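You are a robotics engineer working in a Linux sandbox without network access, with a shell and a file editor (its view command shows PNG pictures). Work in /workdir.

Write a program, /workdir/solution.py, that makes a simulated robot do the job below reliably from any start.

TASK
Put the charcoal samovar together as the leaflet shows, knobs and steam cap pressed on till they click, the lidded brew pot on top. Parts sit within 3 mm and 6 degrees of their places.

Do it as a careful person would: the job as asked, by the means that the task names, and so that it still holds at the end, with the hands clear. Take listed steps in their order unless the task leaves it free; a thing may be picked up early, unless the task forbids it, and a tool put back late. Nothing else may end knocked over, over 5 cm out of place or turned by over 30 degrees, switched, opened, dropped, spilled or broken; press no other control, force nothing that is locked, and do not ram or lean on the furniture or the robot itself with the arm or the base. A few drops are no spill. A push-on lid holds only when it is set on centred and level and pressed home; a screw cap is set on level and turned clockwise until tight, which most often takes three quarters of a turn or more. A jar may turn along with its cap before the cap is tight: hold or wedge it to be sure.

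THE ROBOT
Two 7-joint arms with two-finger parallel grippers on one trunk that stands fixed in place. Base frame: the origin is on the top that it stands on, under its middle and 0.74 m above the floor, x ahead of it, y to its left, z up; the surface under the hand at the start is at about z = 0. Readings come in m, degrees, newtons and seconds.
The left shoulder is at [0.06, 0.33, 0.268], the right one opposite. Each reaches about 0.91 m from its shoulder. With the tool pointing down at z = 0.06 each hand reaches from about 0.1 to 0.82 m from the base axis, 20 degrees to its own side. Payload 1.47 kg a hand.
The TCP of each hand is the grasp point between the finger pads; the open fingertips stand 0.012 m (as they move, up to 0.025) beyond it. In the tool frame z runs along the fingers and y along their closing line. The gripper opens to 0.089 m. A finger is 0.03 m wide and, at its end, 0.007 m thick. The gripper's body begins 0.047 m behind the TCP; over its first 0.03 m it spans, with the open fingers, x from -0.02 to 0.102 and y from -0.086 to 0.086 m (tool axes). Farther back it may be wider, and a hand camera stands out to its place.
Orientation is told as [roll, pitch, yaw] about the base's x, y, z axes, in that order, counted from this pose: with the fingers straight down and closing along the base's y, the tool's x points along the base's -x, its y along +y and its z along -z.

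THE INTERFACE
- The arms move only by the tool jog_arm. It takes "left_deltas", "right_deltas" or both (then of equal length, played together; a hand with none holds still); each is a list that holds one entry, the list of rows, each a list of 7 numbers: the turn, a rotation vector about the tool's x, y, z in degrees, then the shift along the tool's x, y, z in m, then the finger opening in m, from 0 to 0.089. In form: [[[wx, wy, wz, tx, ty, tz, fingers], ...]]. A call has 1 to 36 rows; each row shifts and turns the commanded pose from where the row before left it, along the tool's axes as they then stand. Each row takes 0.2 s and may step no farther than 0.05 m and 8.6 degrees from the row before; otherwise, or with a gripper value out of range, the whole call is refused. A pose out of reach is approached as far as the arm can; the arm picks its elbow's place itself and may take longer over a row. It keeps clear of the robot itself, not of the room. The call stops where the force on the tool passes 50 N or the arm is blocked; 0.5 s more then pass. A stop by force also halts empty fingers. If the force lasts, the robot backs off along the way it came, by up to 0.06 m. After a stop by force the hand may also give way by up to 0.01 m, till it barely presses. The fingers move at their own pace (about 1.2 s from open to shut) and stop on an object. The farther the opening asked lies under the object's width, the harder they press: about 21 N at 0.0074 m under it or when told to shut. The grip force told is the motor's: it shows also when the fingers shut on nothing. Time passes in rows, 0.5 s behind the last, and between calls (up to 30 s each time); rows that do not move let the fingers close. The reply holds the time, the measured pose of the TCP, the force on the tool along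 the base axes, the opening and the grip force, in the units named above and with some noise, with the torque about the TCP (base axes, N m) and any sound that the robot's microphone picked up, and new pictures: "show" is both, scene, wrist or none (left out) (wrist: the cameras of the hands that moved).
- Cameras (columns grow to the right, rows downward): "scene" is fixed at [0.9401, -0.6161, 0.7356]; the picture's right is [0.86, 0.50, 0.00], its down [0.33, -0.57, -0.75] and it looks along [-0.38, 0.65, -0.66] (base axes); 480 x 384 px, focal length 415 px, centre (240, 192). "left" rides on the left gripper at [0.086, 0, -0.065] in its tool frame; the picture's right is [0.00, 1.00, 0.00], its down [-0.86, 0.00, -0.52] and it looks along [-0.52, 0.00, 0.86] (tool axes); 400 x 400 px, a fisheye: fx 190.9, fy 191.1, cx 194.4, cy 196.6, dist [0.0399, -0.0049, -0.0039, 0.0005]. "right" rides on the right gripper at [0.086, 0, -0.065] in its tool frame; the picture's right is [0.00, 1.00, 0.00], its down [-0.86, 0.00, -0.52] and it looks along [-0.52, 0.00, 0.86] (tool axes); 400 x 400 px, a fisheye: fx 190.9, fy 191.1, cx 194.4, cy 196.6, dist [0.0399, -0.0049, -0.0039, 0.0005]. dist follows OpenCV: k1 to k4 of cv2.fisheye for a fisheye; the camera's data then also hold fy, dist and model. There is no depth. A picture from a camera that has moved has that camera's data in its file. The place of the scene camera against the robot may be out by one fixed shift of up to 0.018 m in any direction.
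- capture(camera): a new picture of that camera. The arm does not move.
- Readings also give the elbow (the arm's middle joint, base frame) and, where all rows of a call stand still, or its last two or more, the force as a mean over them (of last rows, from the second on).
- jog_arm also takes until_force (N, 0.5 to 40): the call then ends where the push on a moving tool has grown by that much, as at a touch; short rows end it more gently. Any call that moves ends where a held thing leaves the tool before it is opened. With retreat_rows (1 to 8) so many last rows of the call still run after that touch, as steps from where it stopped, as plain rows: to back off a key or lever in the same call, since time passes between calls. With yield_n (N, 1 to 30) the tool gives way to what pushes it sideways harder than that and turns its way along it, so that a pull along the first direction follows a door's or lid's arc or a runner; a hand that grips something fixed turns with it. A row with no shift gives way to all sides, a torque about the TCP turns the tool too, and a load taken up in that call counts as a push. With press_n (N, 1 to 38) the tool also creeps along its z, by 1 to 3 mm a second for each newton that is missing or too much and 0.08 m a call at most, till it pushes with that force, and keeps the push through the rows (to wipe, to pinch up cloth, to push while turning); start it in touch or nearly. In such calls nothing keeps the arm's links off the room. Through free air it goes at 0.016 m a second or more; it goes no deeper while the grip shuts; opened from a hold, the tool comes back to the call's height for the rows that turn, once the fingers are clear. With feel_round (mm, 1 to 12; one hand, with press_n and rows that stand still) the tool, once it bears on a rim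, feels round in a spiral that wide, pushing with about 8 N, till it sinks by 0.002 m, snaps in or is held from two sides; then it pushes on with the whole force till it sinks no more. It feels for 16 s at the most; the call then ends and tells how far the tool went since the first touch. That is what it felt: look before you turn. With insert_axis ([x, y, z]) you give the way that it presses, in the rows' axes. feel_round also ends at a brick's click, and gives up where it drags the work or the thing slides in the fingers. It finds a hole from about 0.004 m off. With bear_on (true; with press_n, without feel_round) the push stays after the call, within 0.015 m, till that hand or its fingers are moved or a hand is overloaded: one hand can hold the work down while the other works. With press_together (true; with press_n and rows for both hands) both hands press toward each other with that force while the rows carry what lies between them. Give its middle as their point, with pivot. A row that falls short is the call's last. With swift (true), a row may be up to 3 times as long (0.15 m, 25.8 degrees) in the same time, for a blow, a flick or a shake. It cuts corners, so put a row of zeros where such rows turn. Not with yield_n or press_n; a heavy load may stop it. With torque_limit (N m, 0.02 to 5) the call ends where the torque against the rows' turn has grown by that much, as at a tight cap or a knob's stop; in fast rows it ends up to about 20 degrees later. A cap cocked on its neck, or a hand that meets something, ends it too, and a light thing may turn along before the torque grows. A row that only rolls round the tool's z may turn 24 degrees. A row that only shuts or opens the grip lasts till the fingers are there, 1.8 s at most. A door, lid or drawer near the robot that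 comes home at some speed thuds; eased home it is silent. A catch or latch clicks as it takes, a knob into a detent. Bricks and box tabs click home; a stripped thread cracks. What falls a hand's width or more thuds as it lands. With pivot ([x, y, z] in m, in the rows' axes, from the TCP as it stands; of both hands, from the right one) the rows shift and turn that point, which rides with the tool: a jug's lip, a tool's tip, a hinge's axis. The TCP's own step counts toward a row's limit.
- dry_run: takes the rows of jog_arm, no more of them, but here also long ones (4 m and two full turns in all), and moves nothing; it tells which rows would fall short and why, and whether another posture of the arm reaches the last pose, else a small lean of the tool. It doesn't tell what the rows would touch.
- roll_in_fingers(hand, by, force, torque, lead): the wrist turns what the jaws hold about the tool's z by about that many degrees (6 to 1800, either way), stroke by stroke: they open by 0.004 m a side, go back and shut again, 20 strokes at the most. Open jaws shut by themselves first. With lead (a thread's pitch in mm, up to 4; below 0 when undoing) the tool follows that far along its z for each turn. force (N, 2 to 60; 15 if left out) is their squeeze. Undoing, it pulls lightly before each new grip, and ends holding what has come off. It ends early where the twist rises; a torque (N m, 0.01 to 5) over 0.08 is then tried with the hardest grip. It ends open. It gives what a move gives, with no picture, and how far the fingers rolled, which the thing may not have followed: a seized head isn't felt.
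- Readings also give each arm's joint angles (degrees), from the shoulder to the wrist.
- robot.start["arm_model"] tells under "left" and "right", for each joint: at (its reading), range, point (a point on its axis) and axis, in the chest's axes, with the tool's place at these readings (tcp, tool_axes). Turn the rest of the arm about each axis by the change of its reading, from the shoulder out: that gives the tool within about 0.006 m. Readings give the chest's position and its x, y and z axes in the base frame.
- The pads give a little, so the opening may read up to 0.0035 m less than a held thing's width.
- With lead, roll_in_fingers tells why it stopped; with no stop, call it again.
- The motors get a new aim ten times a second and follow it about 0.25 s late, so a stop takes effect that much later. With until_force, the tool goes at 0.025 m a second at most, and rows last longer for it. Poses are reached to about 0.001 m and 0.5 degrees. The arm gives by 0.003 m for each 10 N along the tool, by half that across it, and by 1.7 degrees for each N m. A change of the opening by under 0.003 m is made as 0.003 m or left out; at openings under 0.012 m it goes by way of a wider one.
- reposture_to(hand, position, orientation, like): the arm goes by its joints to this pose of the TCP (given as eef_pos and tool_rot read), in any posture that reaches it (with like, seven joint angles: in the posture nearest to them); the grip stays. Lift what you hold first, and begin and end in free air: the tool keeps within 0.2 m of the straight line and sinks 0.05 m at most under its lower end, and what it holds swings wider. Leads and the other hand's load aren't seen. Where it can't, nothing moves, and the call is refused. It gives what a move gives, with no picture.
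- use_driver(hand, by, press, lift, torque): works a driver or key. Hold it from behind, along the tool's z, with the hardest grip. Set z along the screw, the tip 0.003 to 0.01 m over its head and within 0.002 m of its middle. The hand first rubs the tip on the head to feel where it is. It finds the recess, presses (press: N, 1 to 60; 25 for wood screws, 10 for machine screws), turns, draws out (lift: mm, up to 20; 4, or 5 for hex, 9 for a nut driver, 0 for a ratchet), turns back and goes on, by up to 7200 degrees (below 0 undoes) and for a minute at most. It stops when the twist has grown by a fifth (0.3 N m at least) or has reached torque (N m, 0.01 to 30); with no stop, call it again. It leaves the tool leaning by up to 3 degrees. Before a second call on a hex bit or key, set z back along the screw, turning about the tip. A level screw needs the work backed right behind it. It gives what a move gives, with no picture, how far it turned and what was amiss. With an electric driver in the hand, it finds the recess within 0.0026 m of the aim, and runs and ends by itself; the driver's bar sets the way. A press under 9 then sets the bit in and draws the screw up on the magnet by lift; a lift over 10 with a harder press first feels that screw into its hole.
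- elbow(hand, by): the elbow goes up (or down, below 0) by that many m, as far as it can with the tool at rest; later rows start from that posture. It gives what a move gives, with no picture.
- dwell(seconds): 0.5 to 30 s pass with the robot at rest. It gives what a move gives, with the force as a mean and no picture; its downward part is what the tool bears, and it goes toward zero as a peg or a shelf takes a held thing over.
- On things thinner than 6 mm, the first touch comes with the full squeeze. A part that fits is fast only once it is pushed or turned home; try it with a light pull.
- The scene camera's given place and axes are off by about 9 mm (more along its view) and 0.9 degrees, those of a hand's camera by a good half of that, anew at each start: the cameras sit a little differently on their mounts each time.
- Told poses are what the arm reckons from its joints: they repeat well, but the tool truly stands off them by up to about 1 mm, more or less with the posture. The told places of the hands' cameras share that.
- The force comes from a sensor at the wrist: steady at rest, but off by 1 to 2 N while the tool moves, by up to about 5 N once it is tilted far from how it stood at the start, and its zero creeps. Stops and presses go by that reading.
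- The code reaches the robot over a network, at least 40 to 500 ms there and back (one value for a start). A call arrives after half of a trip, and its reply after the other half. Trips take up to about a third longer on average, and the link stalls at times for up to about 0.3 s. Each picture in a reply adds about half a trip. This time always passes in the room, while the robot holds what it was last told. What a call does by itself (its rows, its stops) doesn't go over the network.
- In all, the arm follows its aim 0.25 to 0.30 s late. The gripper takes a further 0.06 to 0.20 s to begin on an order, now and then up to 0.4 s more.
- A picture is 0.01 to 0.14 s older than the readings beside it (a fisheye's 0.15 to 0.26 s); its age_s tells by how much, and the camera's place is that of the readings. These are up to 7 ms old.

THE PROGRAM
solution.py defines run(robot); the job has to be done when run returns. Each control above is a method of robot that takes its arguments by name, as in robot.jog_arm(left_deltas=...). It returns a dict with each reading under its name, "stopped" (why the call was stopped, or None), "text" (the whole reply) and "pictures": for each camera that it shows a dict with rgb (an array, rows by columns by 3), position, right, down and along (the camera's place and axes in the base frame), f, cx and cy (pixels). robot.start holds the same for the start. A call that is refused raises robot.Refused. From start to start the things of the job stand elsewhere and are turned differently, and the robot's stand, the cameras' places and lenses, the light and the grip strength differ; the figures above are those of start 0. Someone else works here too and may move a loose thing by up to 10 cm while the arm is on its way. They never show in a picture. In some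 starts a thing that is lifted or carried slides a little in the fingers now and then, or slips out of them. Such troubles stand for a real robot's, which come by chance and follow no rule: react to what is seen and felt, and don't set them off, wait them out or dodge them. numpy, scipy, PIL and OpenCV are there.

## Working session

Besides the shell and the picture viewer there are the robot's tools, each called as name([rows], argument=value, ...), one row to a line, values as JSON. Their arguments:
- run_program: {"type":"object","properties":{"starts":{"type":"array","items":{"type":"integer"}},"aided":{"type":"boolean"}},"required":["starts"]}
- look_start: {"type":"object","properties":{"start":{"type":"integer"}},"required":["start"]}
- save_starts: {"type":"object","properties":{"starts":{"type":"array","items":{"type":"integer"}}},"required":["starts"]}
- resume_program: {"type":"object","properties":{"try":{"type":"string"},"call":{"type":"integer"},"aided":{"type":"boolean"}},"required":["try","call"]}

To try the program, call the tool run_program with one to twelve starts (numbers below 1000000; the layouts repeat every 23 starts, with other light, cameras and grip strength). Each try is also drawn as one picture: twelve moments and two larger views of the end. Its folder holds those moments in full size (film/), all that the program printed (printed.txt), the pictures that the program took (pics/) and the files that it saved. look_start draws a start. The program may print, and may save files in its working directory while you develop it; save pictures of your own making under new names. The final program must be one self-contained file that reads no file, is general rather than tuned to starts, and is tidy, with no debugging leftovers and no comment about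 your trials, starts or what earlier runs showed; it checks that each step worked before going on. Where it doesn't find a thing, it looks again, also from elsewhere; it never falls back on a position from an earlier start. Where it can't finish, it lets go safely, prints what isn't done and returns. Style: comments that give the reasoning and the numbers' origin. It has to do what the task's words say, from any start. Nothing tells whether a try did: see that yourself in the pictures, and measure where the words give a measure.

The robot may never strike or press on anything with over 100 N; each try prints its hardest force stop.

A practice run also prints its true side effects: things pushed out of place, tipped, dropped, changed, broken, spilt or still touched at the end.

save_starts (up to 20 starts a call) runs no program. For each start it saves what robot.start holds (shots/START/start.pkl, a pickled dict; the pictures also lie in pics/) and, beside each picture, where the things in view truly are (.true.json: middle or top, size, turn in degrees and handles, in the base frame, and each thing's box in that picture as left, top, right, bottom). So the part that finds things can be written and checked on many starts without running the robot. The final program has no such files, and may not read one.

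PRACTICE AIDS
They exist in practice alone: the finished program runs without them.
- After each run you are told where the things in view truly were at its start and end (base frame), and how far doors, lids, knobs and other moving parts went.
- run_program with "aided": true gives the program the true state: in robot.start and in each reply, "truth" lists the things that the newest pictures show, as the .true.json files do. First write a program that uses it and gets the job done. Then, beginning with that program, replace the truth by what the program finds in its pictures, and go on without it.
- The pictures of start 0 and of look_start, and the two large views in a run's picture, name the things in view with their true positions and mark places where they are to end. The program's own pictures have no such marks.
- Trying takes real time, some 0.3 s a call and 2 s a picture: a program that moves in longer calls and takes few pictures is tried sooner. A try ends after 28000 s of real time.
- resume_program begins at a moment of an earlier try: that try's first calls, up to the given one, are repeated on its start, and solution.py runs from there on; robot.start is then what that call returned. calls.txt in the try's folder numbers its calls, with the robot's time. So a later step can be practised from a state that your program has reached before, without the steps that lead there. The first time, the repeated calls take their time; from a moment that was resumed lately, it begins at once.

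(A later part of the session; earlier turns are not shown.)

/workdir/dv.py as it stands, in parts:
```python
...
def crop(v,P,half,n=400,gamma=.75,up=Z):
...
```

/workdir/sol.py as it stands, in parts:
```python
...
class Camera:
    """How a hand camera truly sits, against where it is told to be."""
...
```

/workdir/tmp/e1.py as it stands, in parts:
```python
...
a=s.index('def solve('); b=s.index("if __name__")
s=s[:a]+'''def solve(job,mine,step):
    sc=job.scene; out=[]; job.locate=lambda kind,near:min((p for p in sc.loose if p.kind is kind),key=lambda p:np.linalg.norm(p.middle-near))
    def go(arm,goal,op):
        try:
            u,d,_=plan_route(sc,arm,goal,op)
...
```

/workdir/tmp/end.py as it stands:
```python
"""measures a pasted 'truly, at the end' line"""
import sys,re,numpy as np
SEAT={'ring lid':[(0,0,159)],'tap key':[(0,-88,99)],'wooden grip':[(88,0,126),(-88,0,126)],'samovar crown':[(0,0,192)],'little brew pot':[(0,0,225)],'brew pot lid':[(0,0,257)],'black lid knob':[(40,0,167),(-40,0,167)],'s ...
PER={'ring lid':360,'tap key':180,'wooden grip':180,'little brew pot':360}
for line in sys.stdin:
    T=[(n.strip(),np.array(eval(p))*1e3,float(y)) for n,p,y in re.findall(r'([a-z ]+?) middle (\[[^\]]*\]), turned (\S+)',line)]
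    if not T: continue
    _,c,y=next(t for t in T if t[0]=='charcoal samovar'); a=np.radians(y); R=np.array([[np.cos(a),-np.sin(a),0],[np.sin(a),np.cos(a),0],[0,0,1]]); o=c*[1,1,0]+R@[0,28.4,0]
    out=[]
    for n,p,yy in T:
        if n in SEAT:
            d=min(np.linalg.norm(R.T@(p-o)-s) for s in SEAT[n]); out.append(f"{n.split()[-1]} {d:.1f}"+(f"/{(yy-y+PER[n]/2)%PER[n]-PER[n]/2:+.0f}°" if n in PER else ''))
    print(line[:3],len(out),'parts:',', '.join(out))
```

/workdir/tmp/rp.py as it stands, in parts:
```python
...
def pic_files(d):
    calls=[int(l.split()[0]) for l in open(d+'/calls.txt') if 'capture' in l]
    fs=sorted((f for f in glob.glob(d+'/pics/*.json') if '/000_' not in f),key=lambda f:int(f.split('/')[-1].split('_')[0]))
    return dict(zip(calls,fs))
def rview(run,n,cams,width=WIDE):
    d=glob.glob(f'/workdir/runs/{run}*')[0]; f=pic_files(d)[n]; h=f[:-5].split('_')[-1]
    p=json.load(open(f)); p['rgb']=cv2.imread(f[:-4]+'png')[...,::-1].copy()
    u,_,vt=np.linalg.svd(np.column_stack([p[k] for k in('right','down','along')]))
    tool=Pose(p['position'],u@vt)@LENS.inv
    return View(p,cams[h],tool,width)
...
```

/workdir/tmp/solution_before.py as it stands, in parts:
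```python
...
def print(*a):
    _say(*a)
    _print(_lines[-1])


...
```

run_program(starts=[113,114,115,116,117,118,119,120,125,128])

```text
start 113: the program ran to its end; ended at 2592 s after 1299 calls; force stops 0; side effects: coal crown on the floor; picture: runs/042_start113/film.png
truly, at the start (base frame, m): charcoal samovar middle [0.518, -0.051, 0.075], turned 100.0 degrees; copper flue middle [0.35, -0.362, 0.016], turned -89.0 degrees; ring lid middle [0.478, 0.157, 0.026], turned 38.0 degrees; tap key middle [0.519, -0.284, 0.037], turned 82.0 degrees; wooden grip middle [0.466, -0.213, 0.019], turned -4.0 degrees; wooden grip middle [0.643, -0.393, 0.019], turned -72.0 degrees; samovar crown middle [0.415, 0.362, 0.023], turned 37.0 degrees; little brew pot middle [0.665, 0.162, 0.036], turned 92.0 degrees; brew pot lid middle [0.68, 0.312, 0.023], turned 112.0 degrees; black lid knob middle [0.651, -0.316, 0.021], turned 149.0 degrees; black lid knob middle [0.631, -0.256, 0.021], turned 142.0 degrees; steam cap middle [0.684, -0.142, 0.008], turned -153.0 degrees; samovar leaflet middle [0.197, -0.039, 0.133], turned 96.0 degrees; drying board middle [0.551, 0.228, 0.005], turned 84.0 degrees
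truly, at the end (base frame, m): charcoal samovar middle [0.518, -0.051, 0.075], turned 100.0 degrees; copper flue middle [0.49, -0.055, 0.126], turned -169.0 degrees; ring lid middle [0.491, -0.056, 0.159], turned 101.0 degrees; tap key middle [0.577, -0.04, 0.099], turned 100.0 degrees; wooden grip middle [0.475, 0.03, 0.126], turned 100.0 degrees; wooden grip middle [0.506, -0.143, 0.126], turned -80.0 degrees; little brew pot middle [0.665, 0.162, 0.036], turned 92.0 degrees; brew pot lid middle [0.68, 0.312, 0.023], turned 112.0 degrees; black lid knob middle [0.499, -0.095, 0.167], turned 111.0 degrees; black lid knob middle [0.484, -0.016, 0.167], turned -124.0 degrees; steam cap middle [0.452, -0.063, 0.165], turned -114.0 degrees; gilt-rimmed glass middle [0.338, 0.535, 0.051], turned 90.0 degrees; glass holder middle [0.422, 0.508, 0.038], turned 90.0 degrees; gilt-rimmed glass middle [0.338, 0.655, 0.051], turned 90.0 degrees; glass board middle [0.38, 0.57, 0.005], turned 90.0 degrees; glass holder middle [0.422, 0.628, 0.038], turned 90.0 degrees
Trying again: the steam cap slipped out of the fingers.
Trying again: the crown slipped out of the fingers.
Trying again: the crown is not found.
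Trying again: the crown is not found.
Trying again: the crown is not found.
Trying again: the crown is not found.
Trying again: the crown is not found.
Trying again: the crown is not found.
Trying again: the crown is not found.
Trying again: the crown is not found.
Trying again: the crown is not found.
Trying again: the crown is not found.
Trying again: the crown is not found.
Trying again: the crown is not found.
Trying again: the crown is not found.
Trying again: the crown is not found.
Trying again: the crown is not found.
Trying again: the crown is not found.
Trying again: the crown is not found.
Trying again: the crown is not found.
Trying again: the crown is not found.
Giving up: too many tries. Not in place: crown, brew pot, pot lid

start 114: the program ran to its end; ended at 1729 s after 798 calls; force stops 0; side effects: none; picture: runs/042_start114/film.png
truly, at the start (base frame, m): charcoal samovar middle [0.443, -0.052, 0.075], turned -83.0 degrees; copper flue middle [0.526, -0.368, 0.07], turned -21.0 degrees; ring lid middle [0.386, 0.16, 0.024], turned 5.0 degrees; tap key middle [0.695, -0.219, 0.027], turned 169.0 degrees; wooden grip middle [0.631, -0.409, 0.019], turned -13.0 degrees; wooden grip middle [0.364, -0.322, 0.009], turned -25.0 degrees; samovar crown middle [0.6, 0.239, 0.027], turned -98.0 degrees; little brew pot middle [0.58, 0.152, 0.036], turned 169.0 degrees; brew pot lid middle [0.579, 0.324, 0.023], turned -161.0 degrees; black lid knob middle [0.647, -0.317, 0.021], turned -63.0 degrees; black lid knob middle [0.461, -0.325, 0.021], turned -26.0 degrees; steam cap middle [0.506, -0.196, 0.019], turned 72.0 degrees; samovar leaflet middle [0.19, -0.035, 0.133], turned 97.0 degrees; drying board middle [0.55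, 0.218, 0.005], turned 83.0 degrees; polishing board middle [0.54, -0.315, 0.015], turned 90.0 degrees
truly, at the end (base frame, m): charcoal samovar middle [0.443, -0.052, 0.075], turned -83.0 degrees; ring lid middle [0.471, -0.049, 0.159], turned -82.0 degrees; tap key middle [0.384, -0.059, 0.099], turned -82.0 degrees; wooden grip middle [0.46, 0.039, 0.126], turned 97.0 degrees; wooden grip middle [0.481, -0.136, 0.126], turned -83.0 degrees; samovar crown middle [0.472, -0.049, 0.192], turned -128.0 degrees; little brew pot middle [0.471, -0.048, 0.225], turned -83.0 degrees; brew pot lid middle [0.472, -0.048, 0.257], turned 155.0 degrees; black lid knob middle [0.465, -0.009, 0.167], turned -36.0 degrees; black lid knob middle [0.477, -0.088, 0.167], turned -142.0 degrees; steam cap middle [0.51, -0.043, 0.165], turned 158.0 degrees; gilt-rimmed glass middle [0.338, 0.535, 0.051], turned 90.0 degrees; glass holder middle [0.422, 0.508, 0.038], turned 90.0 degrees; gilt-rimmed glass middle [0.338, 0.655, 0.051], turned 90.0 degrees; glass board middle [0.38, 0.57, 0.005], turned 90.0 degrees; glass holder middle [0.422, 0.628, 0.038], turned 90.0 degrees
Trying again: the ring lid slipped out of the fingers.
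Trying again: the ring lid slipped out of the fingers.
Trying again: the ring lid slipped out of the fingers.
Trying again: the lid knob slipped out of the fingers.

start 115: the program ran to its end; ended at 1269 s after 636 calls; force stops 0; side effects: none; picture: runs/042_start115/film.png
truly, at the start (base frame, m): charcoal samovar middle [0.453, 0.02, 0.075], turned -123.0 degrees; copper flue middle [0.606, -0.314, 0.07], turned 4.0 degrees; ring lid middle [0.46, 0.259, 0.026], turned 89.0 degrees; tap key middle [0.574, -0.394, 0.037], turned 97.0 degrees; wooden grip middle [0.564, -0.259, 0.019], turned -47.0 degrees; wooden grip middle [0.48, -0.22, 0.019], turned -1.0 degrees; samovar crown middle [0.554, 0.363, 0.027], turned 83.0 degrees; little brew pot middle [0.67, 0.244, 0.036], turned -33.0 degrees; brew pot lid middle [0.663, 0.377, 0.023], turned 161.0 degrees; black lid knob middle [0.705, -0.214, 0.009], turned -91.0 degrees; black lid knob middle [0.434, -0.327, 0.021], turned 120.0 degrees; steam cap middle [0.611, -0.362, 0.019], turned 179.0 degrees; samovar leaflet middle [0.2, -0.03, 0.133], turned 92.0 degrees; drying board middle [0.539, 0.309, 0.005], turned 89.0 degrees; polishing board middle [0.546, -0.29, 0.015], turned 98.0 degrees
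truly, at the end (base frame, m): charcoal samovar middle [0.454, 0.02, 0.075], turned -123.0 degrees; ring lid middle [0.477, 0.005, 0.159], turned -123.0 degrees; tap key middle [0.404, 0.052, 0.099], turned -123.0 degrees; wooden grip middle [0.524, 0.079, 0.126], turned 58.0 degrees; wooden grip middle [0.429, -0.069, 0.126], turned -122.0 degrees; samovar crown middle [0.478, 0.004, 0.192], turned -103.0 degrees; little brew pot middle [0.478, 0.005, 0.225], turned -123.0 degrees; brew pot lid middle [0.478, 0.004, 0.257], turned 172.0 degrees; black lid knob middle [0.499, 0.038, 0.167], turned 79.0 degrees; black lid knob middle [0.455, -0.029, 0.167], turned 81.0 degrees; steam cap middle [0.511, -0.017, 0.165], turned -100.0 degrees; gilt-rimmed glass middle [0.338, 0.585, 0.051], turned 90.0 degrees; glass holder middle [0.422, 0.558, 0.038], turned 90.0 degrees; gilt-rimmed glass middle [0.338, 0.705, 0.051], turned 90.0 degrees; glass board middle [0.38, 0.62, 0.005], turned 90.0 degrees; glass holder middle [0.422, 0.678, 0.038], turned 90.0 degrees
Trying again: the wooden grip cannot be put down the way it is held.

start 116: the program ran to its end; ended at 1837 s after 910 calls; force stops 0; side effects: none; picture: runs/042_start116/film.png
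truly, at the start (base frame, m): charcoal samovar middle [0.576, -0.044, 0.075], turned -124.0 degrees; copper flue middle [0.595, -0.514, 0.015], turned -179.0 degrees; ring lid middle [0.466, 0.204, 0.026], turned -158.0 degrees; tap key middle [0.503, -0.394, 0.037], turned 67.0 degrees; wooden grip middle [0.431, -0.317, 0.019], turned 106.0 degrees; wooden grip middle [0.499, -0.248, 0.019], turned 121.0 degrees; samovar crown middle [0.429, 0.351, 0.027], turned 129.0 degrees; little brew pot middle [0.67, 0.267, 0.036], turned 51.0 degrees; brew pot lid middle [0.571, 0.315, 0.023], turned 67.0 degrees; black lid knob middle [0.404, -0.262, 0.021], turned 95.0 degrees; black lid knob middle [0.376, -0.418, 0.01], turned 78.0 degrees; steam cap middle [0.675, -0.406, 0.019], turned 37.0 degrees; samovar leaflet middle [0.246, -0.042, 0.133], turned 90.0 degrees; polishing board middle [0.544, -0.316, 0.015], turned 91.0 degrees
truly, at the end (base frame, m): charcoal samovar middle [0.576, -0.044, 0.075], turned -124.0 degrees; ring lid middle [0.6, -0.06, 0.159], turned -124.0 degrees; tap key middle [0.527, -0.011, 0.099], turned 56.0 degrees; wooden grip middle [0.648, 0.013, 0.126], turned 56.0 degrees; wooden grip middle [0.552, -0.134, 0.126], turned 56.0 degrees; samovar crown middle [0.6, -0.06, 0.192], turned 79.0 degrees; little brew pot middle [0.601, -0.058, 0.225], turned -124.0 degrees; brew pot lid middle [0.601, -0.058, 0.257], turned 114.0 degrees; black lid knob middle [0.578, -0.093, 0.167], turned -13.0 degrees; black lid knob middle [0.623, -0.027, 0.167], turned -69.0 degrees; steam cap middle [0.634, -0.082, 0.165], turned -144.0 degrees; gilt-rimmed glass middle [0.338, 0.535, 0.051], turned 90.0 degrees; glass holder middle [0.422,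 0.508, 0.038], turned 90.0 degrees; gilt-rimmed glass middle [0.338, 0.655, 0.051], turned 90.0 degrees; glass board middle [0.38, 0.57, 0.005], turned 90.0 degrees; glass holder middle [0.422, 0.628, 0.038], turned 90.0 degrees
Trying again: the lid knob slipped out of the fingers.
Trying again: the pot lid does not go in.
Trying again: the brew pot does not sit right.

start 117: the program ran to its end; ended at 1352 s after 569 calls; force stops 0; side effects: none; picture: runs/042_start117/film.png
truly, at the start (base frame, m): charcoal samovar middle [0.592, 0.059, 0.075], turned 159.0 degrees; copper flue middle [0.44, -0.24, 0.07], turned -152.0 degrees; ring lid middle [0.661, 0.268, 0.026], turned 28.0 degrees; tap key middle [0.522, -0.111, 0.022], turned 110.0 degrees; wooden grip middle [0.586, -0.288, 0.019], turned 72.0 degrees; wooden grip middle [0.661, -0.156, 0.019], turned -152.0 degrees; samovar crown middle [0.39, 0.421, 0.024], turned -102.0 degrees; little brew pot middle [0.585, 0.413, 0.036], turned -103.0 degrees; brew pot lid middle [0.702, 0.433, 0.018], turned 147.0 degrees; black lid knob middle [0.593, -0.224, 0.021], turned -147.0 degrees; black lid knob middle [0.504, -0.26, 0.021], turned -80.0 degrees; steam cap middle [0.662, -0.1, 0.019], turned 119.0 degrees; samovar leaflet middle [0.225, -0.021, 0.133], turned 84.0 degrees; polishing board middle [0.526, -0.22, 0.015], turned 90.0 degrees
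truly, at the end (base frame, m): charcoal samovar middle [0.528, 0.098, 0.075], turned 163.0 degrees; ring lid middle [0.519, 0.069, 0.159], turned 164.0 degrees; tap key middle [0.546, 0.154, 0.099], turned 162.0 degrees; wooden grip middle [0.603, 0.044, 0.126], turned -17.0 degrees; wooden grip middle [0.436, 0.097, 0.126], turned 163.0 degrees; samovar crown middle [0.519, 0.069, 0.192], turned 105.0 degrees; little brew pot middle [0.52, 0.069, 0.225], turned 163.0 degrees; brew pot lid middle [0.519, 0.069, 0.257], turned -151.0 degrees; black lid knob middle [0.481, 0.081, 0.167], turned 27.0 degrees; black lid knob middle [0.558, 0.058, 0.167], turned -153.0 degrees; steam cap middle [0.508, 0.031, 0.165], turned -17.0 degrees; gilt-rimmed glass middle [0.338, 0.635, 0.051], turned 90.0 degrees; glass holder middle [0.422, 0.608, 0.038], turned 90.0 degrees; glass board middle [0.38, 0.67, 0.005], turned 90.0 degrees; gilt-rimmed glass middle [0.338, 0.755, 0.051], turned 90.0 degrees; glass holder middle [0.422, 0.728, 0.038], turned 90.0 degrees

start 118: the program ran to its end; ended at 1590 s after 706 calls; force stops 0; side effects: none; picture: runs/042_start118/film.png
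truly, at the start (base frame, m): charcoal samovar middle [0.631, -0.026, 0.075], turned 144.0 degrees; copper flue middle [0.524, -0.297, 0.07], turned -178.0 degrees; ring lid middle [0.401, 0.155, 0.026], turned 11.0 degrees; tap key middle [0.656, -0.414, 0.037], turned 5.0 degrees; wooden grip middle [0.578, -0.31, 0.019], turned -136.0 degrees; wooden grip middle [0.593, -0.206, 0.019], turned -151.0 degrees; samovar crown middle [0.494, 0.294, 0.027], turned 149.0 degrees; little brew pot middle [0.648, 0.197, 0.036], turned 27.0 degrees; brew pot lid middle [0.417, 0.347, 0.023], turned 178.0 degrees; black lid knob middle [0.574, -0.445, 0.011], turned -167.0 degrees; black lid knob middle [0.665, -0.309, 0.021], turned -89.0 degrees; steam cap middle [0.362, -0.255, 0.009], turned -173.0 degrees; samovar leaflet middle [0.192, -0.014, 0.133], turned 82.0 degrees; polishing board middle [0.54, -0.315, 0.015], turned 90.0 degrees
truly, at the end (base frame, m): charcoal samovar middle [0.631, -0.026, 0.075], turned 144.0 degrees; ring lid middle [0.615, -0.048, 0.159], turned 144.0 degrees; tap key middle [0.666, 0.022, 0.099], turned 145.0 degrees; wooden grip middle [0.685, -0.102, 0.126], turned 144.0 degrees; wooden grip middle [0.544, 0.003, 0.126], turned 144.0 degrees; samovar crown middle [0.615, -0.048, 0.192], turned -60.0 degrees; little brew pot middle [0.616, -0.048, 0.225], turned 144.0 degrees; brew pot lid middle [0.616, -0.048, 0.257], turned 29.0 degrees; black lid knob middle [0.647, -0.072, 0.167], turned -125.0 degrees; black lid knob middle [0.582, -0.025, 0.167], turned -90.0 degrees; steam cap middle [0.591, -0.081, 0.165], turned 31.0 degrees; gilt-rimmed glass middle [0.338, 0.535, 0.051], turned 90.0 degrees; glass holder middle [0.422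, 0.508, 0.038], turned 90.0 degrees; gilt-rimmed glass middle [0.338, 0.655, 0.051], turned 90.0 degrees; glass board middle [0.38, 0.57, 0.005], turned 90.0 degrees; glass holder middle [0.422, 0.628, 0.038], turned 90.0 degrees
Trying again: the wooden grip cannot be put down the way it is held.

start 119: the program ran to its end; ended at 1143 s after 547 calls; force stops 0; side effects: none; picture: runs/042_start119/film.png
truly, at the start (base frame, m): charcoal samovar middle [0.586, 0.071, 0.075], turned 94.0 degrees; copper flue middle [0.574, -0.124, 0.07], turned -175.0 degrees; ring lid middle [0.422, 0.26, 0.026], turned -83.0 degrees; tap key middle [0.476, -0.104, 0.037], turned 148.0 degrees; wooden grip middle [0.588, -0.329, 0.019], turned -20.0 degrees; wooden grip middle [0.671, -0.234, 0.019], turned 176.0 degrees; samovar crown middle [0.381, 0.379, 0.023], turned 99.0 degrees; little brew pot middle [0.626, 0.244, 0.036], turned -16.0 degrees; brew pot lid middle [0.565, 0.414, 0.023], turned 88.0 degrees; black lid knob middle [0.481, -0.2, 0.021], turned -140.0 degrees; black lid knob middle [0.501, -0.259, 0.021], turned 123.0 degrees; steam cap middle [0.662, -0.316, 0.019], turned 53.0 degrees; samovar leaflet middle [0.198, -0.011, 0.133], turned 93.0 degrees; polishing board middle [0.54, -0.215, 0.015], turned 90.0 degrees
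truly, at the end (base frame, m): charcoal samovar middle [0.586, 0.071, 0.075], turned 94.0 degrees; ring lid middle [0.558, 0.07, 0.159], turned 94.0 degrees; tap key middle [0.646, 0.075, 0.099], turned -86.0 degrees; wooden grip middle [0.565, -0.019, 0.126], turned 94.0 degrees; wooden grip middle [0.551, 0.157, 0.126], turned -87.0 degrees; samovar crown middle [0.558, 0.069, 0.192], turned -50.0 degrees; little brew pot middle [0.558, 0.068, 0.225], turned 94.0 degrees; brew pot lid middle [0.557, 0.069, 0.257], turned 39.0 degrees; black lid knob middle [0.555, 0.11, 0.167], turned -32.0 degrees; black lid knob middle [0.561, 0.031, 0.167], turned -137.0 degrees; steam cap middle [0.518, 0.067, 0.165], turned 57.0 degrees; gilt-rimmed glass middle [0.338, 0.635, 0.051], turned 90.0 degrees; glass holder middle [0.422, 0.608, 0.038], turned 90.0 degrees; glass board middle [0.38, 0.67, 0.005], turned 90.0 degrees; gilt-rimmed glass middle [0.338, 0.755, 0.051], turned 90.0 degrees; glass holder middle [0.422, 0.728, 0.038], turned 90.0 degrees

start 120: the program ran to its end; ended at 1683 s after 704 calls; force stops 0; side effects: none; picture: runs/042_start120/film.png
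truly, at the start (base frame, m): charcoal samovar middle [0.56, 0.062, 0.075], turned -21.0 degrees; copper flue middle [0.628, -0.117, 0.07], turned -1.0 degrees; ring lid middle [0.483, 0.269, 0.026], turned 180.0 degrees; tap key middle [0.628, -0.342, 0.037], turned -152.0 degrees; wooden grip middle [0.545, -0.224, 0.019], turned -137.0 degrees; wooden grip middle [0.435, -0.187, 0.019], turned -104.0 degrees; samovar crown middle [0.596, 0.424, 0.027], turned -171.0 degrees; little brew pot middle [0.67, 0.262, 0.036], turned -115.0 degrees; brew pot lid middle [0.685, 0.425, 0.023], turned -60.0 degrees; black lid knob middle [0.55, -0.075, 0.011], turned 0.0 degrees; black lid knob middle [0.493, -0.297, 0.021], turned 51.0 degrees; steam cap middle [0.405, -0.342, 0.019], turned 18.0 degrees; samovar leaflet middle [0.216, -0.008, 0.133], turned 100.0 degrees; drying board middle [0.555, 0.326, 0.005], turned 88.0 degrees; polishing board middle [0.537, -0.232, 0.015], turned 92.0 degrees
truly, at the end (base frame, m): charcoal samovar middle [0.56, 0.062, 0.075], turned -21.0 degrees; ring lid middle [0.571, 0.089, 0.159], turned -23.0 degrees; tap key middle [0.538, 0.007, 0.099], turned -22.0 degrees; wooden grip middle [0.652, 0.056, 0.126], turned 159.0 degrees; wooden grip middle [0.488, 0.12, 0.126], turned -21.0 degrees; samovar crown middle [0.572, 0.089, 0.192], turned 170.0 degrees; little brew pot middle [0.57, 0.089, 0.225], turned -21.0 degrees; brew pot lid middle [0.571, 0.088, 0.257], turned 4.0 degrees; black lid knob middle [0.608, 0.074, 0.167], turned -147.0 degrees; black lid knob middle [0.534, 0.105, 0.167], turned -175.0 degrees; gilt-rimmed glass middle [0.338, 0.635, 0.051], turned 90.0 degrees; glass holder middle [0.422, 0.608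, 0.038], turned 90.0 degrees; glass board middle [0.38, 0.67, 0.005], turned 90.0 degrees; gilt-rimmed glass middle [0.338, 0.755, 0.051], turned 90.0 degrees; glass holder middle [0.422, 0.728, 0.038], turned 90.0 degrees
Trying again: the lid knob has slid in the fingers.

start 125: the program ran to its end; ended at 1195 s after 533 calls; force stops 0; side effects: none; picture: runs/042_start125/film.png
truly, at the start (base frame, m): charcoal samovar middle [0.499, -0.103, 0.075], turned -15.0 degrees; copper flue middle [0.43, -0.495, 0.07], turned 70.0 degrees; ring lid middle [0.413, 0.278, 0.024], turned -79.0 degrees; tap key middle [0.63, -0.296, 0.037], turned -110.0 degrees; wooden grip middle [0.432, -0.364, 0.019], turned -1.0 degrees; wooden grip middle [0.696, -0.356, 0.009], turned -15.0 degrees; samovar crown middle [0.533, 0.298, 0.023], turned 28.0 degrees; little brew pot middle [0.671, 0.075, 0.036], turned 83.0 degrees; brew pot lid middle [0.619, 0.196, 0.023], turned -150.0 degrees; black lid knob middle [0.576, -0.369, 0.021], turned -48.0 degrees; black lid knob middle [0.386, -0.433, 0.021], turned -25.0 degrees; steam cap middle [0.519, -0.471, 0.019], turned -68.0 degrees; samovar leaflet middle [0.188, -0.057, 0.133], turned 86.0 degrees; polishing board middle [0.518, -0.38, 0.015], turned 91.0 degrees
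truly, at the end (base frame, m): charcoal samovar middle [0.499, -0.103, 0.075], turned -15.0 degrees; ring lid middle [0.508, -0.076, 0.159], turned -15.0 degrees; tap key middle [0.484, -0.161, 0.099], turned 165.0 degrees; wooden grip middle [0.422, -0.053, 0.126], turned -15.0 degrees; wooden grip middle [0.592, -0.098, 0.126], turned -15.0 degrees; samovar crown middle [0.509, -0.076, 0.192], turned 110.0 degrees; little brew pot middle [0.507, -0.076, 0.225], turned -16.0 degrees; brew pot lid middle [0.508, -0.076, 0.257], turned 61.0 degrees; black lid knob middle [0.546, -0.086, 0.167], turned -165.0 degrees; black lid knob middle [0.469, -0.066, 0.167], turned -104.0 degrees; steam cap middle [0.518, -0.037, 0.165], turned -88.0 degrees; gilt-rimmed glass middle [0.338, 0.485, 0.051], turned 90.0 degrees; gilt-rimmed glass middle [0.338, 0.605, 0.051], turned 90.0 degrees; glass holder middle [0.422, 0.458, 0.038], turned 90.0 degrees; glass holder middle [0.422, 0.578, 0.038], turned 90.0 degrees; glass board middle [0.38, 0.52, 0.005], turned 90.0 degrees

start 128: the program ran to its end; ended at 1228 s after 569 calls; force stops 0; side effects: none; picture: runs/042_start128/film.png
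truly, at the start (base frame, m): charcoal samovar middle [0.648, -0.05, 0.075], turned -2.0 degrees; copper flue middle [0.398, -0.312, 0.07], turned 30.0 degrees; ring lid middle [0.505, 0.292, 0.026], turned -1.0 degrees; tap key middle [0.637, -0.324, 0.037], turned 69.0 degrees; wooden grip middle [0.696, -0.294, 0.009], turned -172.0 degrees; wooden grip middle [0.489, -0.217, 0.019], turned -165.0 degrees; samovar crown middle [0.389, 0.346, 0.024], turned 157.0 degrees; little brew pot middle [0.418, 0.183, 0.036], turned 170.0 degrees; brew pot lid middle [0.657, 0.328, 0.023], turned 50.0 degrees; black lid knob middle [0.554, -0.206, 0.021], turned -99.0 degrees; black lid knob middle [0.427, -0.231, 0.021], turned 86.0 degrees; steam cap middle [0.621, -0.24, 0.019], turned 32.0 degrees; samovar leaflet middle [0.2, -0.045, 0.133], turned 96.0 degrees; drying board middle [0.538, 0.24, 0.005], turned 87.0 degrees; polishing board middle [0.539, -0.318, 0.015], turned 90.0 degrees
truly, at the end (base frame, m): charcoal samovar middle [0.648, -0.05, 0.075], turned -3.0 degrees; ring lid middle [0.65, -0.022, 0.159], turned -2.0 degrees; tap key middle [0.646, -0.109, 0.099], turned -1.0 degrees; wooden grip middle [0.738, -0.026, 0.126], turned -3.0 degrees; wooden grip middle [0.562, -0.018, 0.126], turned -3.0 degrees; samovar crown middle [0.651, -0.022, 0.192], turned -139.0 degrees; little brew pot middle [0.65, -0.022, 0.225], turned -1.0 degrees; brew pot lid middle [0.65, -0.021, 0.257], turned 94.0 degrees; black lid knob middle [0.69, -0.024, 0.167], turned 149.0 degrees; black lid knob middle [0.61, -0.021, 0.167], turned 114.0 degrees; steam cap middle [0.651, 0.018, 0.165], turned 14.0 degrees; gilt-rimmed glass middle [0.338, 0.535, 0.051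], turned 90.0 degrees; glass holder middle [0.422, 0.508, 0.038], turned 90.0 degrees; gilt-rimmed glass middle [0.338, 0.655, 0.051], turned 90.0 degrees; glass board middle [0.38, 0.57, 0.005], turned 90.0 degrees; glass holder middle [0.422, 0.628, 0.038], turned 90.0 degrees
```

```bash
cd /workdir; ./py tmp/end.py <<'E'
114 charcoal samovar middle [0.443, -0.052, 0.075], turned -83.0 degrees; ring lid middle [0.471, -0.049, 0.159], turned -82.0 degrees; tap key middle [0.384, -0.059, 0.099], turned -82.0 degrees; wooden grip middle [0.46, 0.039, 0.126], turned 97.0 degrees; wooden grip middle [0.481, -0.136, 0.126], turned -83.0 degrees; samovar crown middle [0.472, -0.049, 0.192], turned -128.0 degrees; little brew pot middle [0.471, -0.048, 0.225], turned -83.0 degrees; brew pot lid middle [0.472, -0.048, 0.257], turned 155.0 degrees; black lid knob middle [0.465, -0.009, 0.167], turned -36.0 degrees; black lid knob middle [0.477, -0.088, 0.167], turned -142.0 degrees; steam cap middle [0.51, -0.043, 0.165], turned 158.0 degrees;
115 charcoal samovar middle [0.454, 0.02, 0.075], turned -123.0 degrees; ring lid middle [0.477, 0.005, 0.159], turned -123.0 degrees; tap key middle [0.404, 0.052, 0.099], turned -123.0 degrees; wooden grip middle [0.524, 0.079, 0.126], turned 58.0 degrees; wooden grip middle [0.429, -0.069, 0.126], turned -122.0 degrees; samovar crown middle [0.478, 0.004, 0.192], turned -103.0 degrees; little brew pot middle [0.478, 0.005, 0.225], turned -123.0 degrees; brew pot lid middle [0.478, 0.004, 0.257], turned 172.0 degrees; black lid knob middle [0.499, 0.038, 0.167], turned 79.0 degrees; black lid knob middle [0.455, -0.029, 0.167], turned 81.0 degrees; steam cap middle [0.511, -0.017, 0.165], turned -100.0 degrees;
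116 charcoal samovar middle [0.576, -0.044, 0.075], turned -124.0 degrees; ring lid middle [0.6, -0.06, 0.159], turned -124.0 degrees; tap key middle [0.527, -0.011, 0.099], turned 56.0 degrees; wooden grip middle [0.648, 0.013, 0.126], turned 56.0 degrees; wooden grip middle [0.552, -0.134, 0.126], turned 56.0 degrees; samovar crown middle [0.6, -0.06, 0.192], turned 79.0 degrees; little brew pot middle [0.601, -0.058, 0.225], turned -124.0 degrees; brew pot lid middle [0.601, -0.058, 0.257], turned 114.0 degrees; black lid knob middle [0.578, -0.093, 0.167], turned -13.0 degrees; black lid knob middle [0.623, -0.027, 0.167], turned -69.0 degrees; steam cap middle [0.634, -0.082, 0.165], turned -144.0 degrees;
117 charcoal samovar middle [0.528, 0.098, 0.075], turned 163.0 degrees; ring lid middle [0.519, 0.069, 0.159], turned 164.0 degrees; tap key middle [0.546, 0.154, 0.099], turned 162.0 degrees; wooden grip middle [0.603, 0.044, 0.126], turned -17.0 degrees; wooden grip middle [0.436, 0.097, 0.126], turned 163.0 degrees; samovar crown middle [0.519, 0.069, 0.192], turned 105.0 degrees; little brew pot middle [0.52, 0.069, 0.225], turned 163.0 degrees; brew pot lid middle [0.519, 0.069, 0.257], turned -151.0 degrees; black lid knob middle [0.481, 0.081, 0.167], turned 27.0 degrees; black lid knob middle [0.558, 0.058, 0.167], turned -153.0 degrees; steam cap middle [0.508, 0.031, 0.165], turned -17.0 degrees;
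118 charcoal samovar middle [0.631, -0.026, 0.075], turned 144.0 degrees; ring lid middle [0.615, -0.048, 0.159], turned 144.0 degrees; tap key middle [0.666, 0.022, 0.099], turned 145.0 degrees; wooden grip middle [0.685, -0.102, 0.126], turned 144.0 degrees; wooden grip middle [0.544, 0.003, 0.126], turned 144.0 degrees; samovar crown middle [0.615, -0.048, 0.192], turned -60.0 degrees; little brew pot middle [0.616, -0.048, 0.225], turned 144.0 degrees; brew pot lid middle [0.616, -0.048, 0.257], turned 29.0 degrees; black lid knob middle [0.647, -0.072, 0.167], turned -125.0 degrees; black lid knob middle [0.582, -0.025, 0.167], turned -90.0 degrees; steam cap middle [0.591, -0.081, 0.165], turned 31.0 degrees;
119 charcoal samovar middle [0.586, 0.071, 0.075], turned 94.0 degrees; ring lid middle [0.558, 0.07, 0.159], turned 94.0 degrees; tap key middle [0.646, 0.075, 0.099], turned -86.0 degrees; wooden grip middle [0.565, -0.019, 0.126], turned 94.0 degrees; wooden grip middle [0.551, 0.157, 0.126], turned -87.0 degrees; samovar crown middle [0.558, 0.069, 0.192], turned -50.0 degrees; little brew pot middle [0.558, 0.068, 0.225], turned 94.0 degrees; brew pot lid middle [0.557, 0.069, 0.257], turned 39.0 degrees; black lid knob middle [0.555, 0.11, 0.167], turned -32.0 degrees; black lid knob middle [0.561, 0.031, 0.167], turned -137.0 degrees; steam cap middle [0.518, 0.067, 0.165], turned 57.0 degrees;
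120 charcoal samovar middle [0.56, 0.062, 0.075], turned -21.0 degrees; ring lid middle [0.571, 0.089, 0.159], turned -23.0 degrees; tap key middle [0.538, 0.007, 0.099], turned -22.0 degrees; wooden grip middle [0.652, 0.056, 0.126], turned 159.0 degrees; wooden grip middle [0.488, 0.12, 0.126], turned -21.0 degrees; samovar crown middle [0.572, 0.089, 0.192], turned 170.0 degrees; little brew pot middle [0.57, 0.089, 0.225], turned -21.0 degrees; brew pot lid middle [0.571, 0.088, 0.257], turned 4.0 degrees; black lid knob middle [0.608, 0.074, 0.167], turned -147.0 degrees; black lid knob middle [0.534, 0.105, 0.167], turned -175.0 degrees;
125 charcoal samovar middle [0.499, -0.103, 0.075], turned -15.0 degrees; ring lid middle [0.508, -0.076, 0.159], turned -15.0 degrees; tap key middle [0.484, -0.161, 0.099], turned 165.0 degrees; wooden grip middle [0.422, -0.053, 0.126], turned -15.0 degrees; wooden grip middle [0.592, -0.098, 0.126], turned -15.0 degrees; samovar crown middle [0.509, -0.076, 0.192], turned 110.0 degrees; little brew pot middle [0.507, -0.076, 0.225], turned -16.0 degrees; brew pot lid middle [0.508, -0.076, 0.257], turned 61.0 degrees; black lid knob middle [0.546, -0.086, 0.167], turned -165.0 degrees; black lid knob middle [0.469, -0.066, 0.167], turned -104.0 degrees; steam cap middle [0.518, -0.037, 0.165], turned -88.0 degrees;
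128 charcoal samovar middle [0.648, -0.05, 0.075], turned -3.0 degrees; ring lid middle [0.65, -0.022, 0.159], turned -2.0 degrees; tap key middle [0.646, -0.109, 0.099], turned -1.0 degrees; wooden grip middle [0.738, -0.026, 0.126], turned -3.0 degrees; wooden grip middle [0.562, -0.018, 0.126], turned -3.0 degrees; samovar crown middle [0.651, -0.022, 0.192], turned -139.0 degrees; little brew pot middle [0.65, -0.022, 0.225], turned -1.0 degrees; brew pot lid middle [0.65, -0.021, 0.257], turned 94.0 degrees; black lid knob middle [0.69, -0.024, 0.167], turned 149.0 degrees; black lid knob middle [0.61, -0.021, 0.167], turned 114.0 degrees; steam cap middle [0.651, 0.018, 0.165], turned 14.0 degrees;
E
ls runs/042_start113 runs/042_start113/film; head -5 runs/042_start113/calls.txt; cat tmp/rp.py; for s in 113 114 115 116 117 118 119 120 125 128; do echo $s $(grep -ci "snap" runs/042_start$s/calls.txt) $(grep -ci "thud" runs/042_start$s/calls.txt); done
```

```text
114 10 parts: lid 0.5/+1°, key 0.3/+1°, grip 0.5/+0°, grip 0.9/+0°, crown 0.9, pot 0.6/+0°, lid 1.0, knob 1.3, knob 1.0, cap 1.1
115 10 parts: lid 0.9/+0°, key 0.5/+0°, grip 1.9/+1°, grip 0.9/+1°, crown 0.6, pot 0.5/+0°, lid 0.6, knob 0.6, knob 1.0, cap 0.4
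116 10 parts: lid 0.5/+0°, key 0.5/+0°, grip 0.8/+0°, grip 2.0/+0°, crown 0.5, pot 2.4/+0°, lid 2.4, knob 0.8, knob 1.1, cap 1.3
117 10 parts: lid 2.0/+1°, key 1.1/-1°, grip 1.4/+0°, grip 0.6/+0°, crown 2.0, pot 1.9/+0°, lid 2.0, knob 1.6, knob 1.1, cap 1.6
118 10 parts: lid 1.2/+0°, key 0.2/+1°, grip 1.4/+0°, grip 0.9/+0°, crown 1.2, pot 2.0/+0°, lid 2.0, knob 0.6, knob 0.5, cap 0.4
119 10 parts: lid 1.0/+0°, key 0.6/+0°, grip 1.2/+0°, grip 0.6/-1°, crown 0.3, pot 1.1/+0°, lid 0.7, knob 1.1, knob 2.0, cap 0.8
120 9 parts: lid 1.0/-2°, key 0.9/-1°, grip 1.0/+0°, grip 0.1/+0°, crown 1.9, pot 0.5/+0°, lid 1.0, knob 0.5, knob 2.4
125 10 parts: lid 1.7/+0°, key 0.6/+0°, grip 0.7/+0°, grip 0.7/+0°, crown 2.7, pot 0.8/-1°, lid 1.7, knob 1.0, knob 1.5, cap 1.3
128 10 parts: lid 0.6/+1°, key 1.2/+2°, grip 0.7/+0°, grip 1.0/+0°, crown 1.6, pot 0.6/+2°, lid 0.8, knob 0.6, knob 1.5, cap 0.7
runs/042_start113:
calls.txt
film
film.png
pics
printed.txt
solution.py

runs/042_start113/film:
00_0s.png
01_62s.png
02_154s.png
03_244s.png
04_384s.png
05_596s.png
06_919s.png
07_1134s.png
08_1398s.png
09_1739s.png
10_2141s.png
11_2592s.png
1 3.7 s reposture_to
2 5.0 s reposture_to
3 5.1 s capture
4 7.5 s reposture_to
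5 7.6 s capture
"""views from a run's pics folder"""
from dd import *
def pic_files(d):
    calls=[int(l.split()[0]) for l in open(d+'/calls.txt') if 'capture' in l]
    fs=sorted((f for f in glob.glob(d+'/pics/*.json') if '/000_' not in f),key=lambda f:int(f.split('/')[-1].split('_')[0]))
    return dict(zip(calls,fs))
def rview(run,n,cams,width=WIDE):
    d=glob.glob(f'/workdir/runs/{run}*')[0]; f=pic_files(d)[n]; h=f[:-5].split('_')[-1]
    p=json.load(open(f)); p['rgb']=cv2.imread(f[:-4]+'png')[...,::-1].copy()
    u,_,vt=np.linalg.svd(np.column_stack([p[k] for k in('right','down','along')]))
    tool=Pose(p['position'],u@vt)@LENS.inv
    return View(p,cams[h],tool,width)
def cams(l,r):
    c={h:Camera() for h in('left','right')}
    for h,m in zip(c,(l,r)): c[h].mount=mount6(np.array(m)*[MM,MM,MM,1,1,1])
    return c
113 0 0
114 0 0
115 0 0
116 0 0
117 0 0
118 0 0
119 0 0
120 0 0
125 0 0
128 0 0
```

View /workdir/runs/042_start120/film.png

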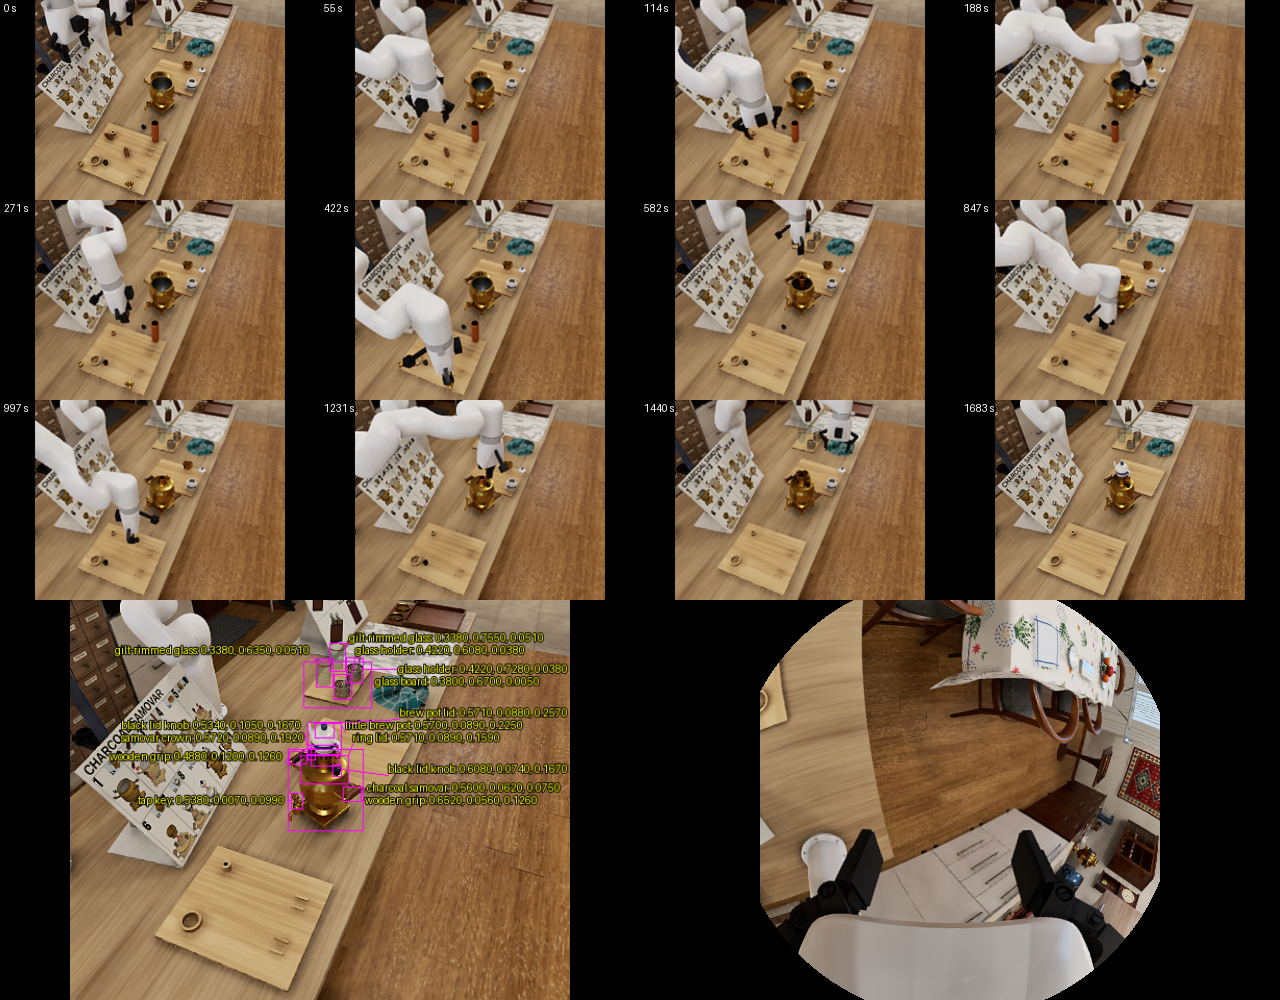

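View /workdir/runs/042_start113/film.png

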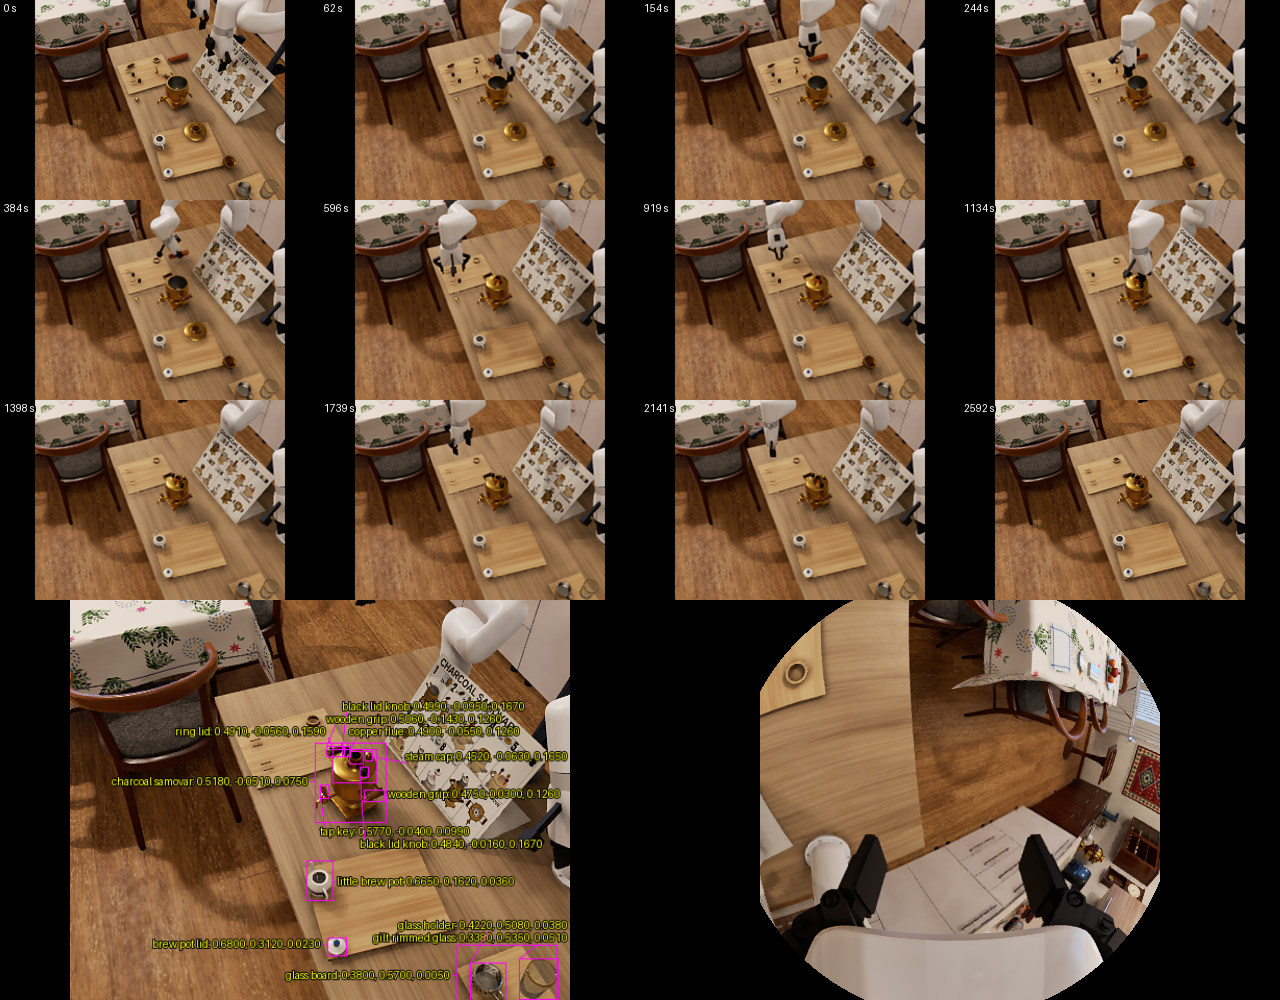

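```bash
cd /workdir; cat > tmp/q042.py <<'E'
from rp import *
c={h:Camera() for h in('left','right')}
np.set_printoptions(precision=0,suppress=True)
def cropv(v,p,r,n=400):
    return crop(v,np.array(p),r,n)[0]
F=pic_files(glob.glob('runs/042_start120')[0]); ns=list(F)[-16:]
ims=[cropv(rview('042_start120',n,c),(.571,.089,.18),.085) for n in ns]
cv2.imwrite('tmp/a.png',np.vstack([np.hstack(ims[k:k+4]) for k in range(0,16,4)])[...,::-1])
T={int(l.split()[0]):l.split()[1:] for l in open('runs/042_start113/calls.txt')}
F=pic_files('runs/042_start113')
for n in T:
    if 1215<float(T[n][0])<1330:
        print(n,*T[n],*( (F[n].split('/')[-1],rview('042_start113',n,c).tool.p*1e3) if n in F else ()))
E
./py tmp/q042.py
```

```text
569 1215.6 s jog_arm
570 1217.2 s jog_arm
571 1219.1 s jog_arm
572 1220.4 s jog_arm
573 1222.6 s jog_arm
574 1225.9 s reposture_to
575 1229.7 s reposture_to
576 1229.7 s capture 629_left.json [413. 363.  95.]
577 1233.3 s reposture_to
578 1233.4 s capture 631_left.json [415. 364.  95.]
579 1236.2 s reposture_to
580 1236.3 s capture 633_left.json [414. 364.  95.]
581 1239.3 s jog_arm
582 1240.6 s jog_arm
583 1244.0 s reposture_to
584 1245.8 s jog_arm
585 1245.9 s capture 638_left.json [409. 375.  89.]
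586 1248.8 s jog_arm
587 1249.9 s jog_arm
588 1252.0 s jog_arm
589 1252.0 s capture 642_left.json [412. 368.  46.]
590 1253.8 s jog_arm
591 1257.8 s jog_arm
592 1259.8 s reposture_to
593 1262.2 s jog_arm
594 1265.0 s reposture_to
595 1265.1 s capture 649_left.json [499. 216. 103.]
596 1266.4 s jog_arm
597 1269.6 s reposture_to
598 1272.5 s jog_arm
599 1272.5 s capture 653_left.json [500. 215. 102.]
600 1273.9 s jog_arm
601 1277.4 s reposture_to
602 1280.3 s jog_arm
603 1280.4 s capture 657_left.json [498. 215. 102.]
604 1284.2 s jog_arm
605 1287.8 s reposture_to
606 1291.5 s reposture_to
607 1297.3 s jog_arm
608 1297.4 s capture 662_right.json [ 417. -268.  107.]
609 1299.3 s jog_arm
610 1302.5 s reposture_to
611 1308.3 s jog_arm
612 1308.3 s capture 666_right.json [ 419. -268.  107.]
613 1310.3 s jog_arm
614 1313.9 s reposture_to
615 1319.6 s jog_arm
616 1319.9 s capture 670_right.json [ 416. -269.  107.]
617 1325.0 s jog_arm
618 1327.0 s reposture_to
619 1328.9 s jog_arm
620 1329.0 s capture 675_right.json [ 500. -265.  225.]
```

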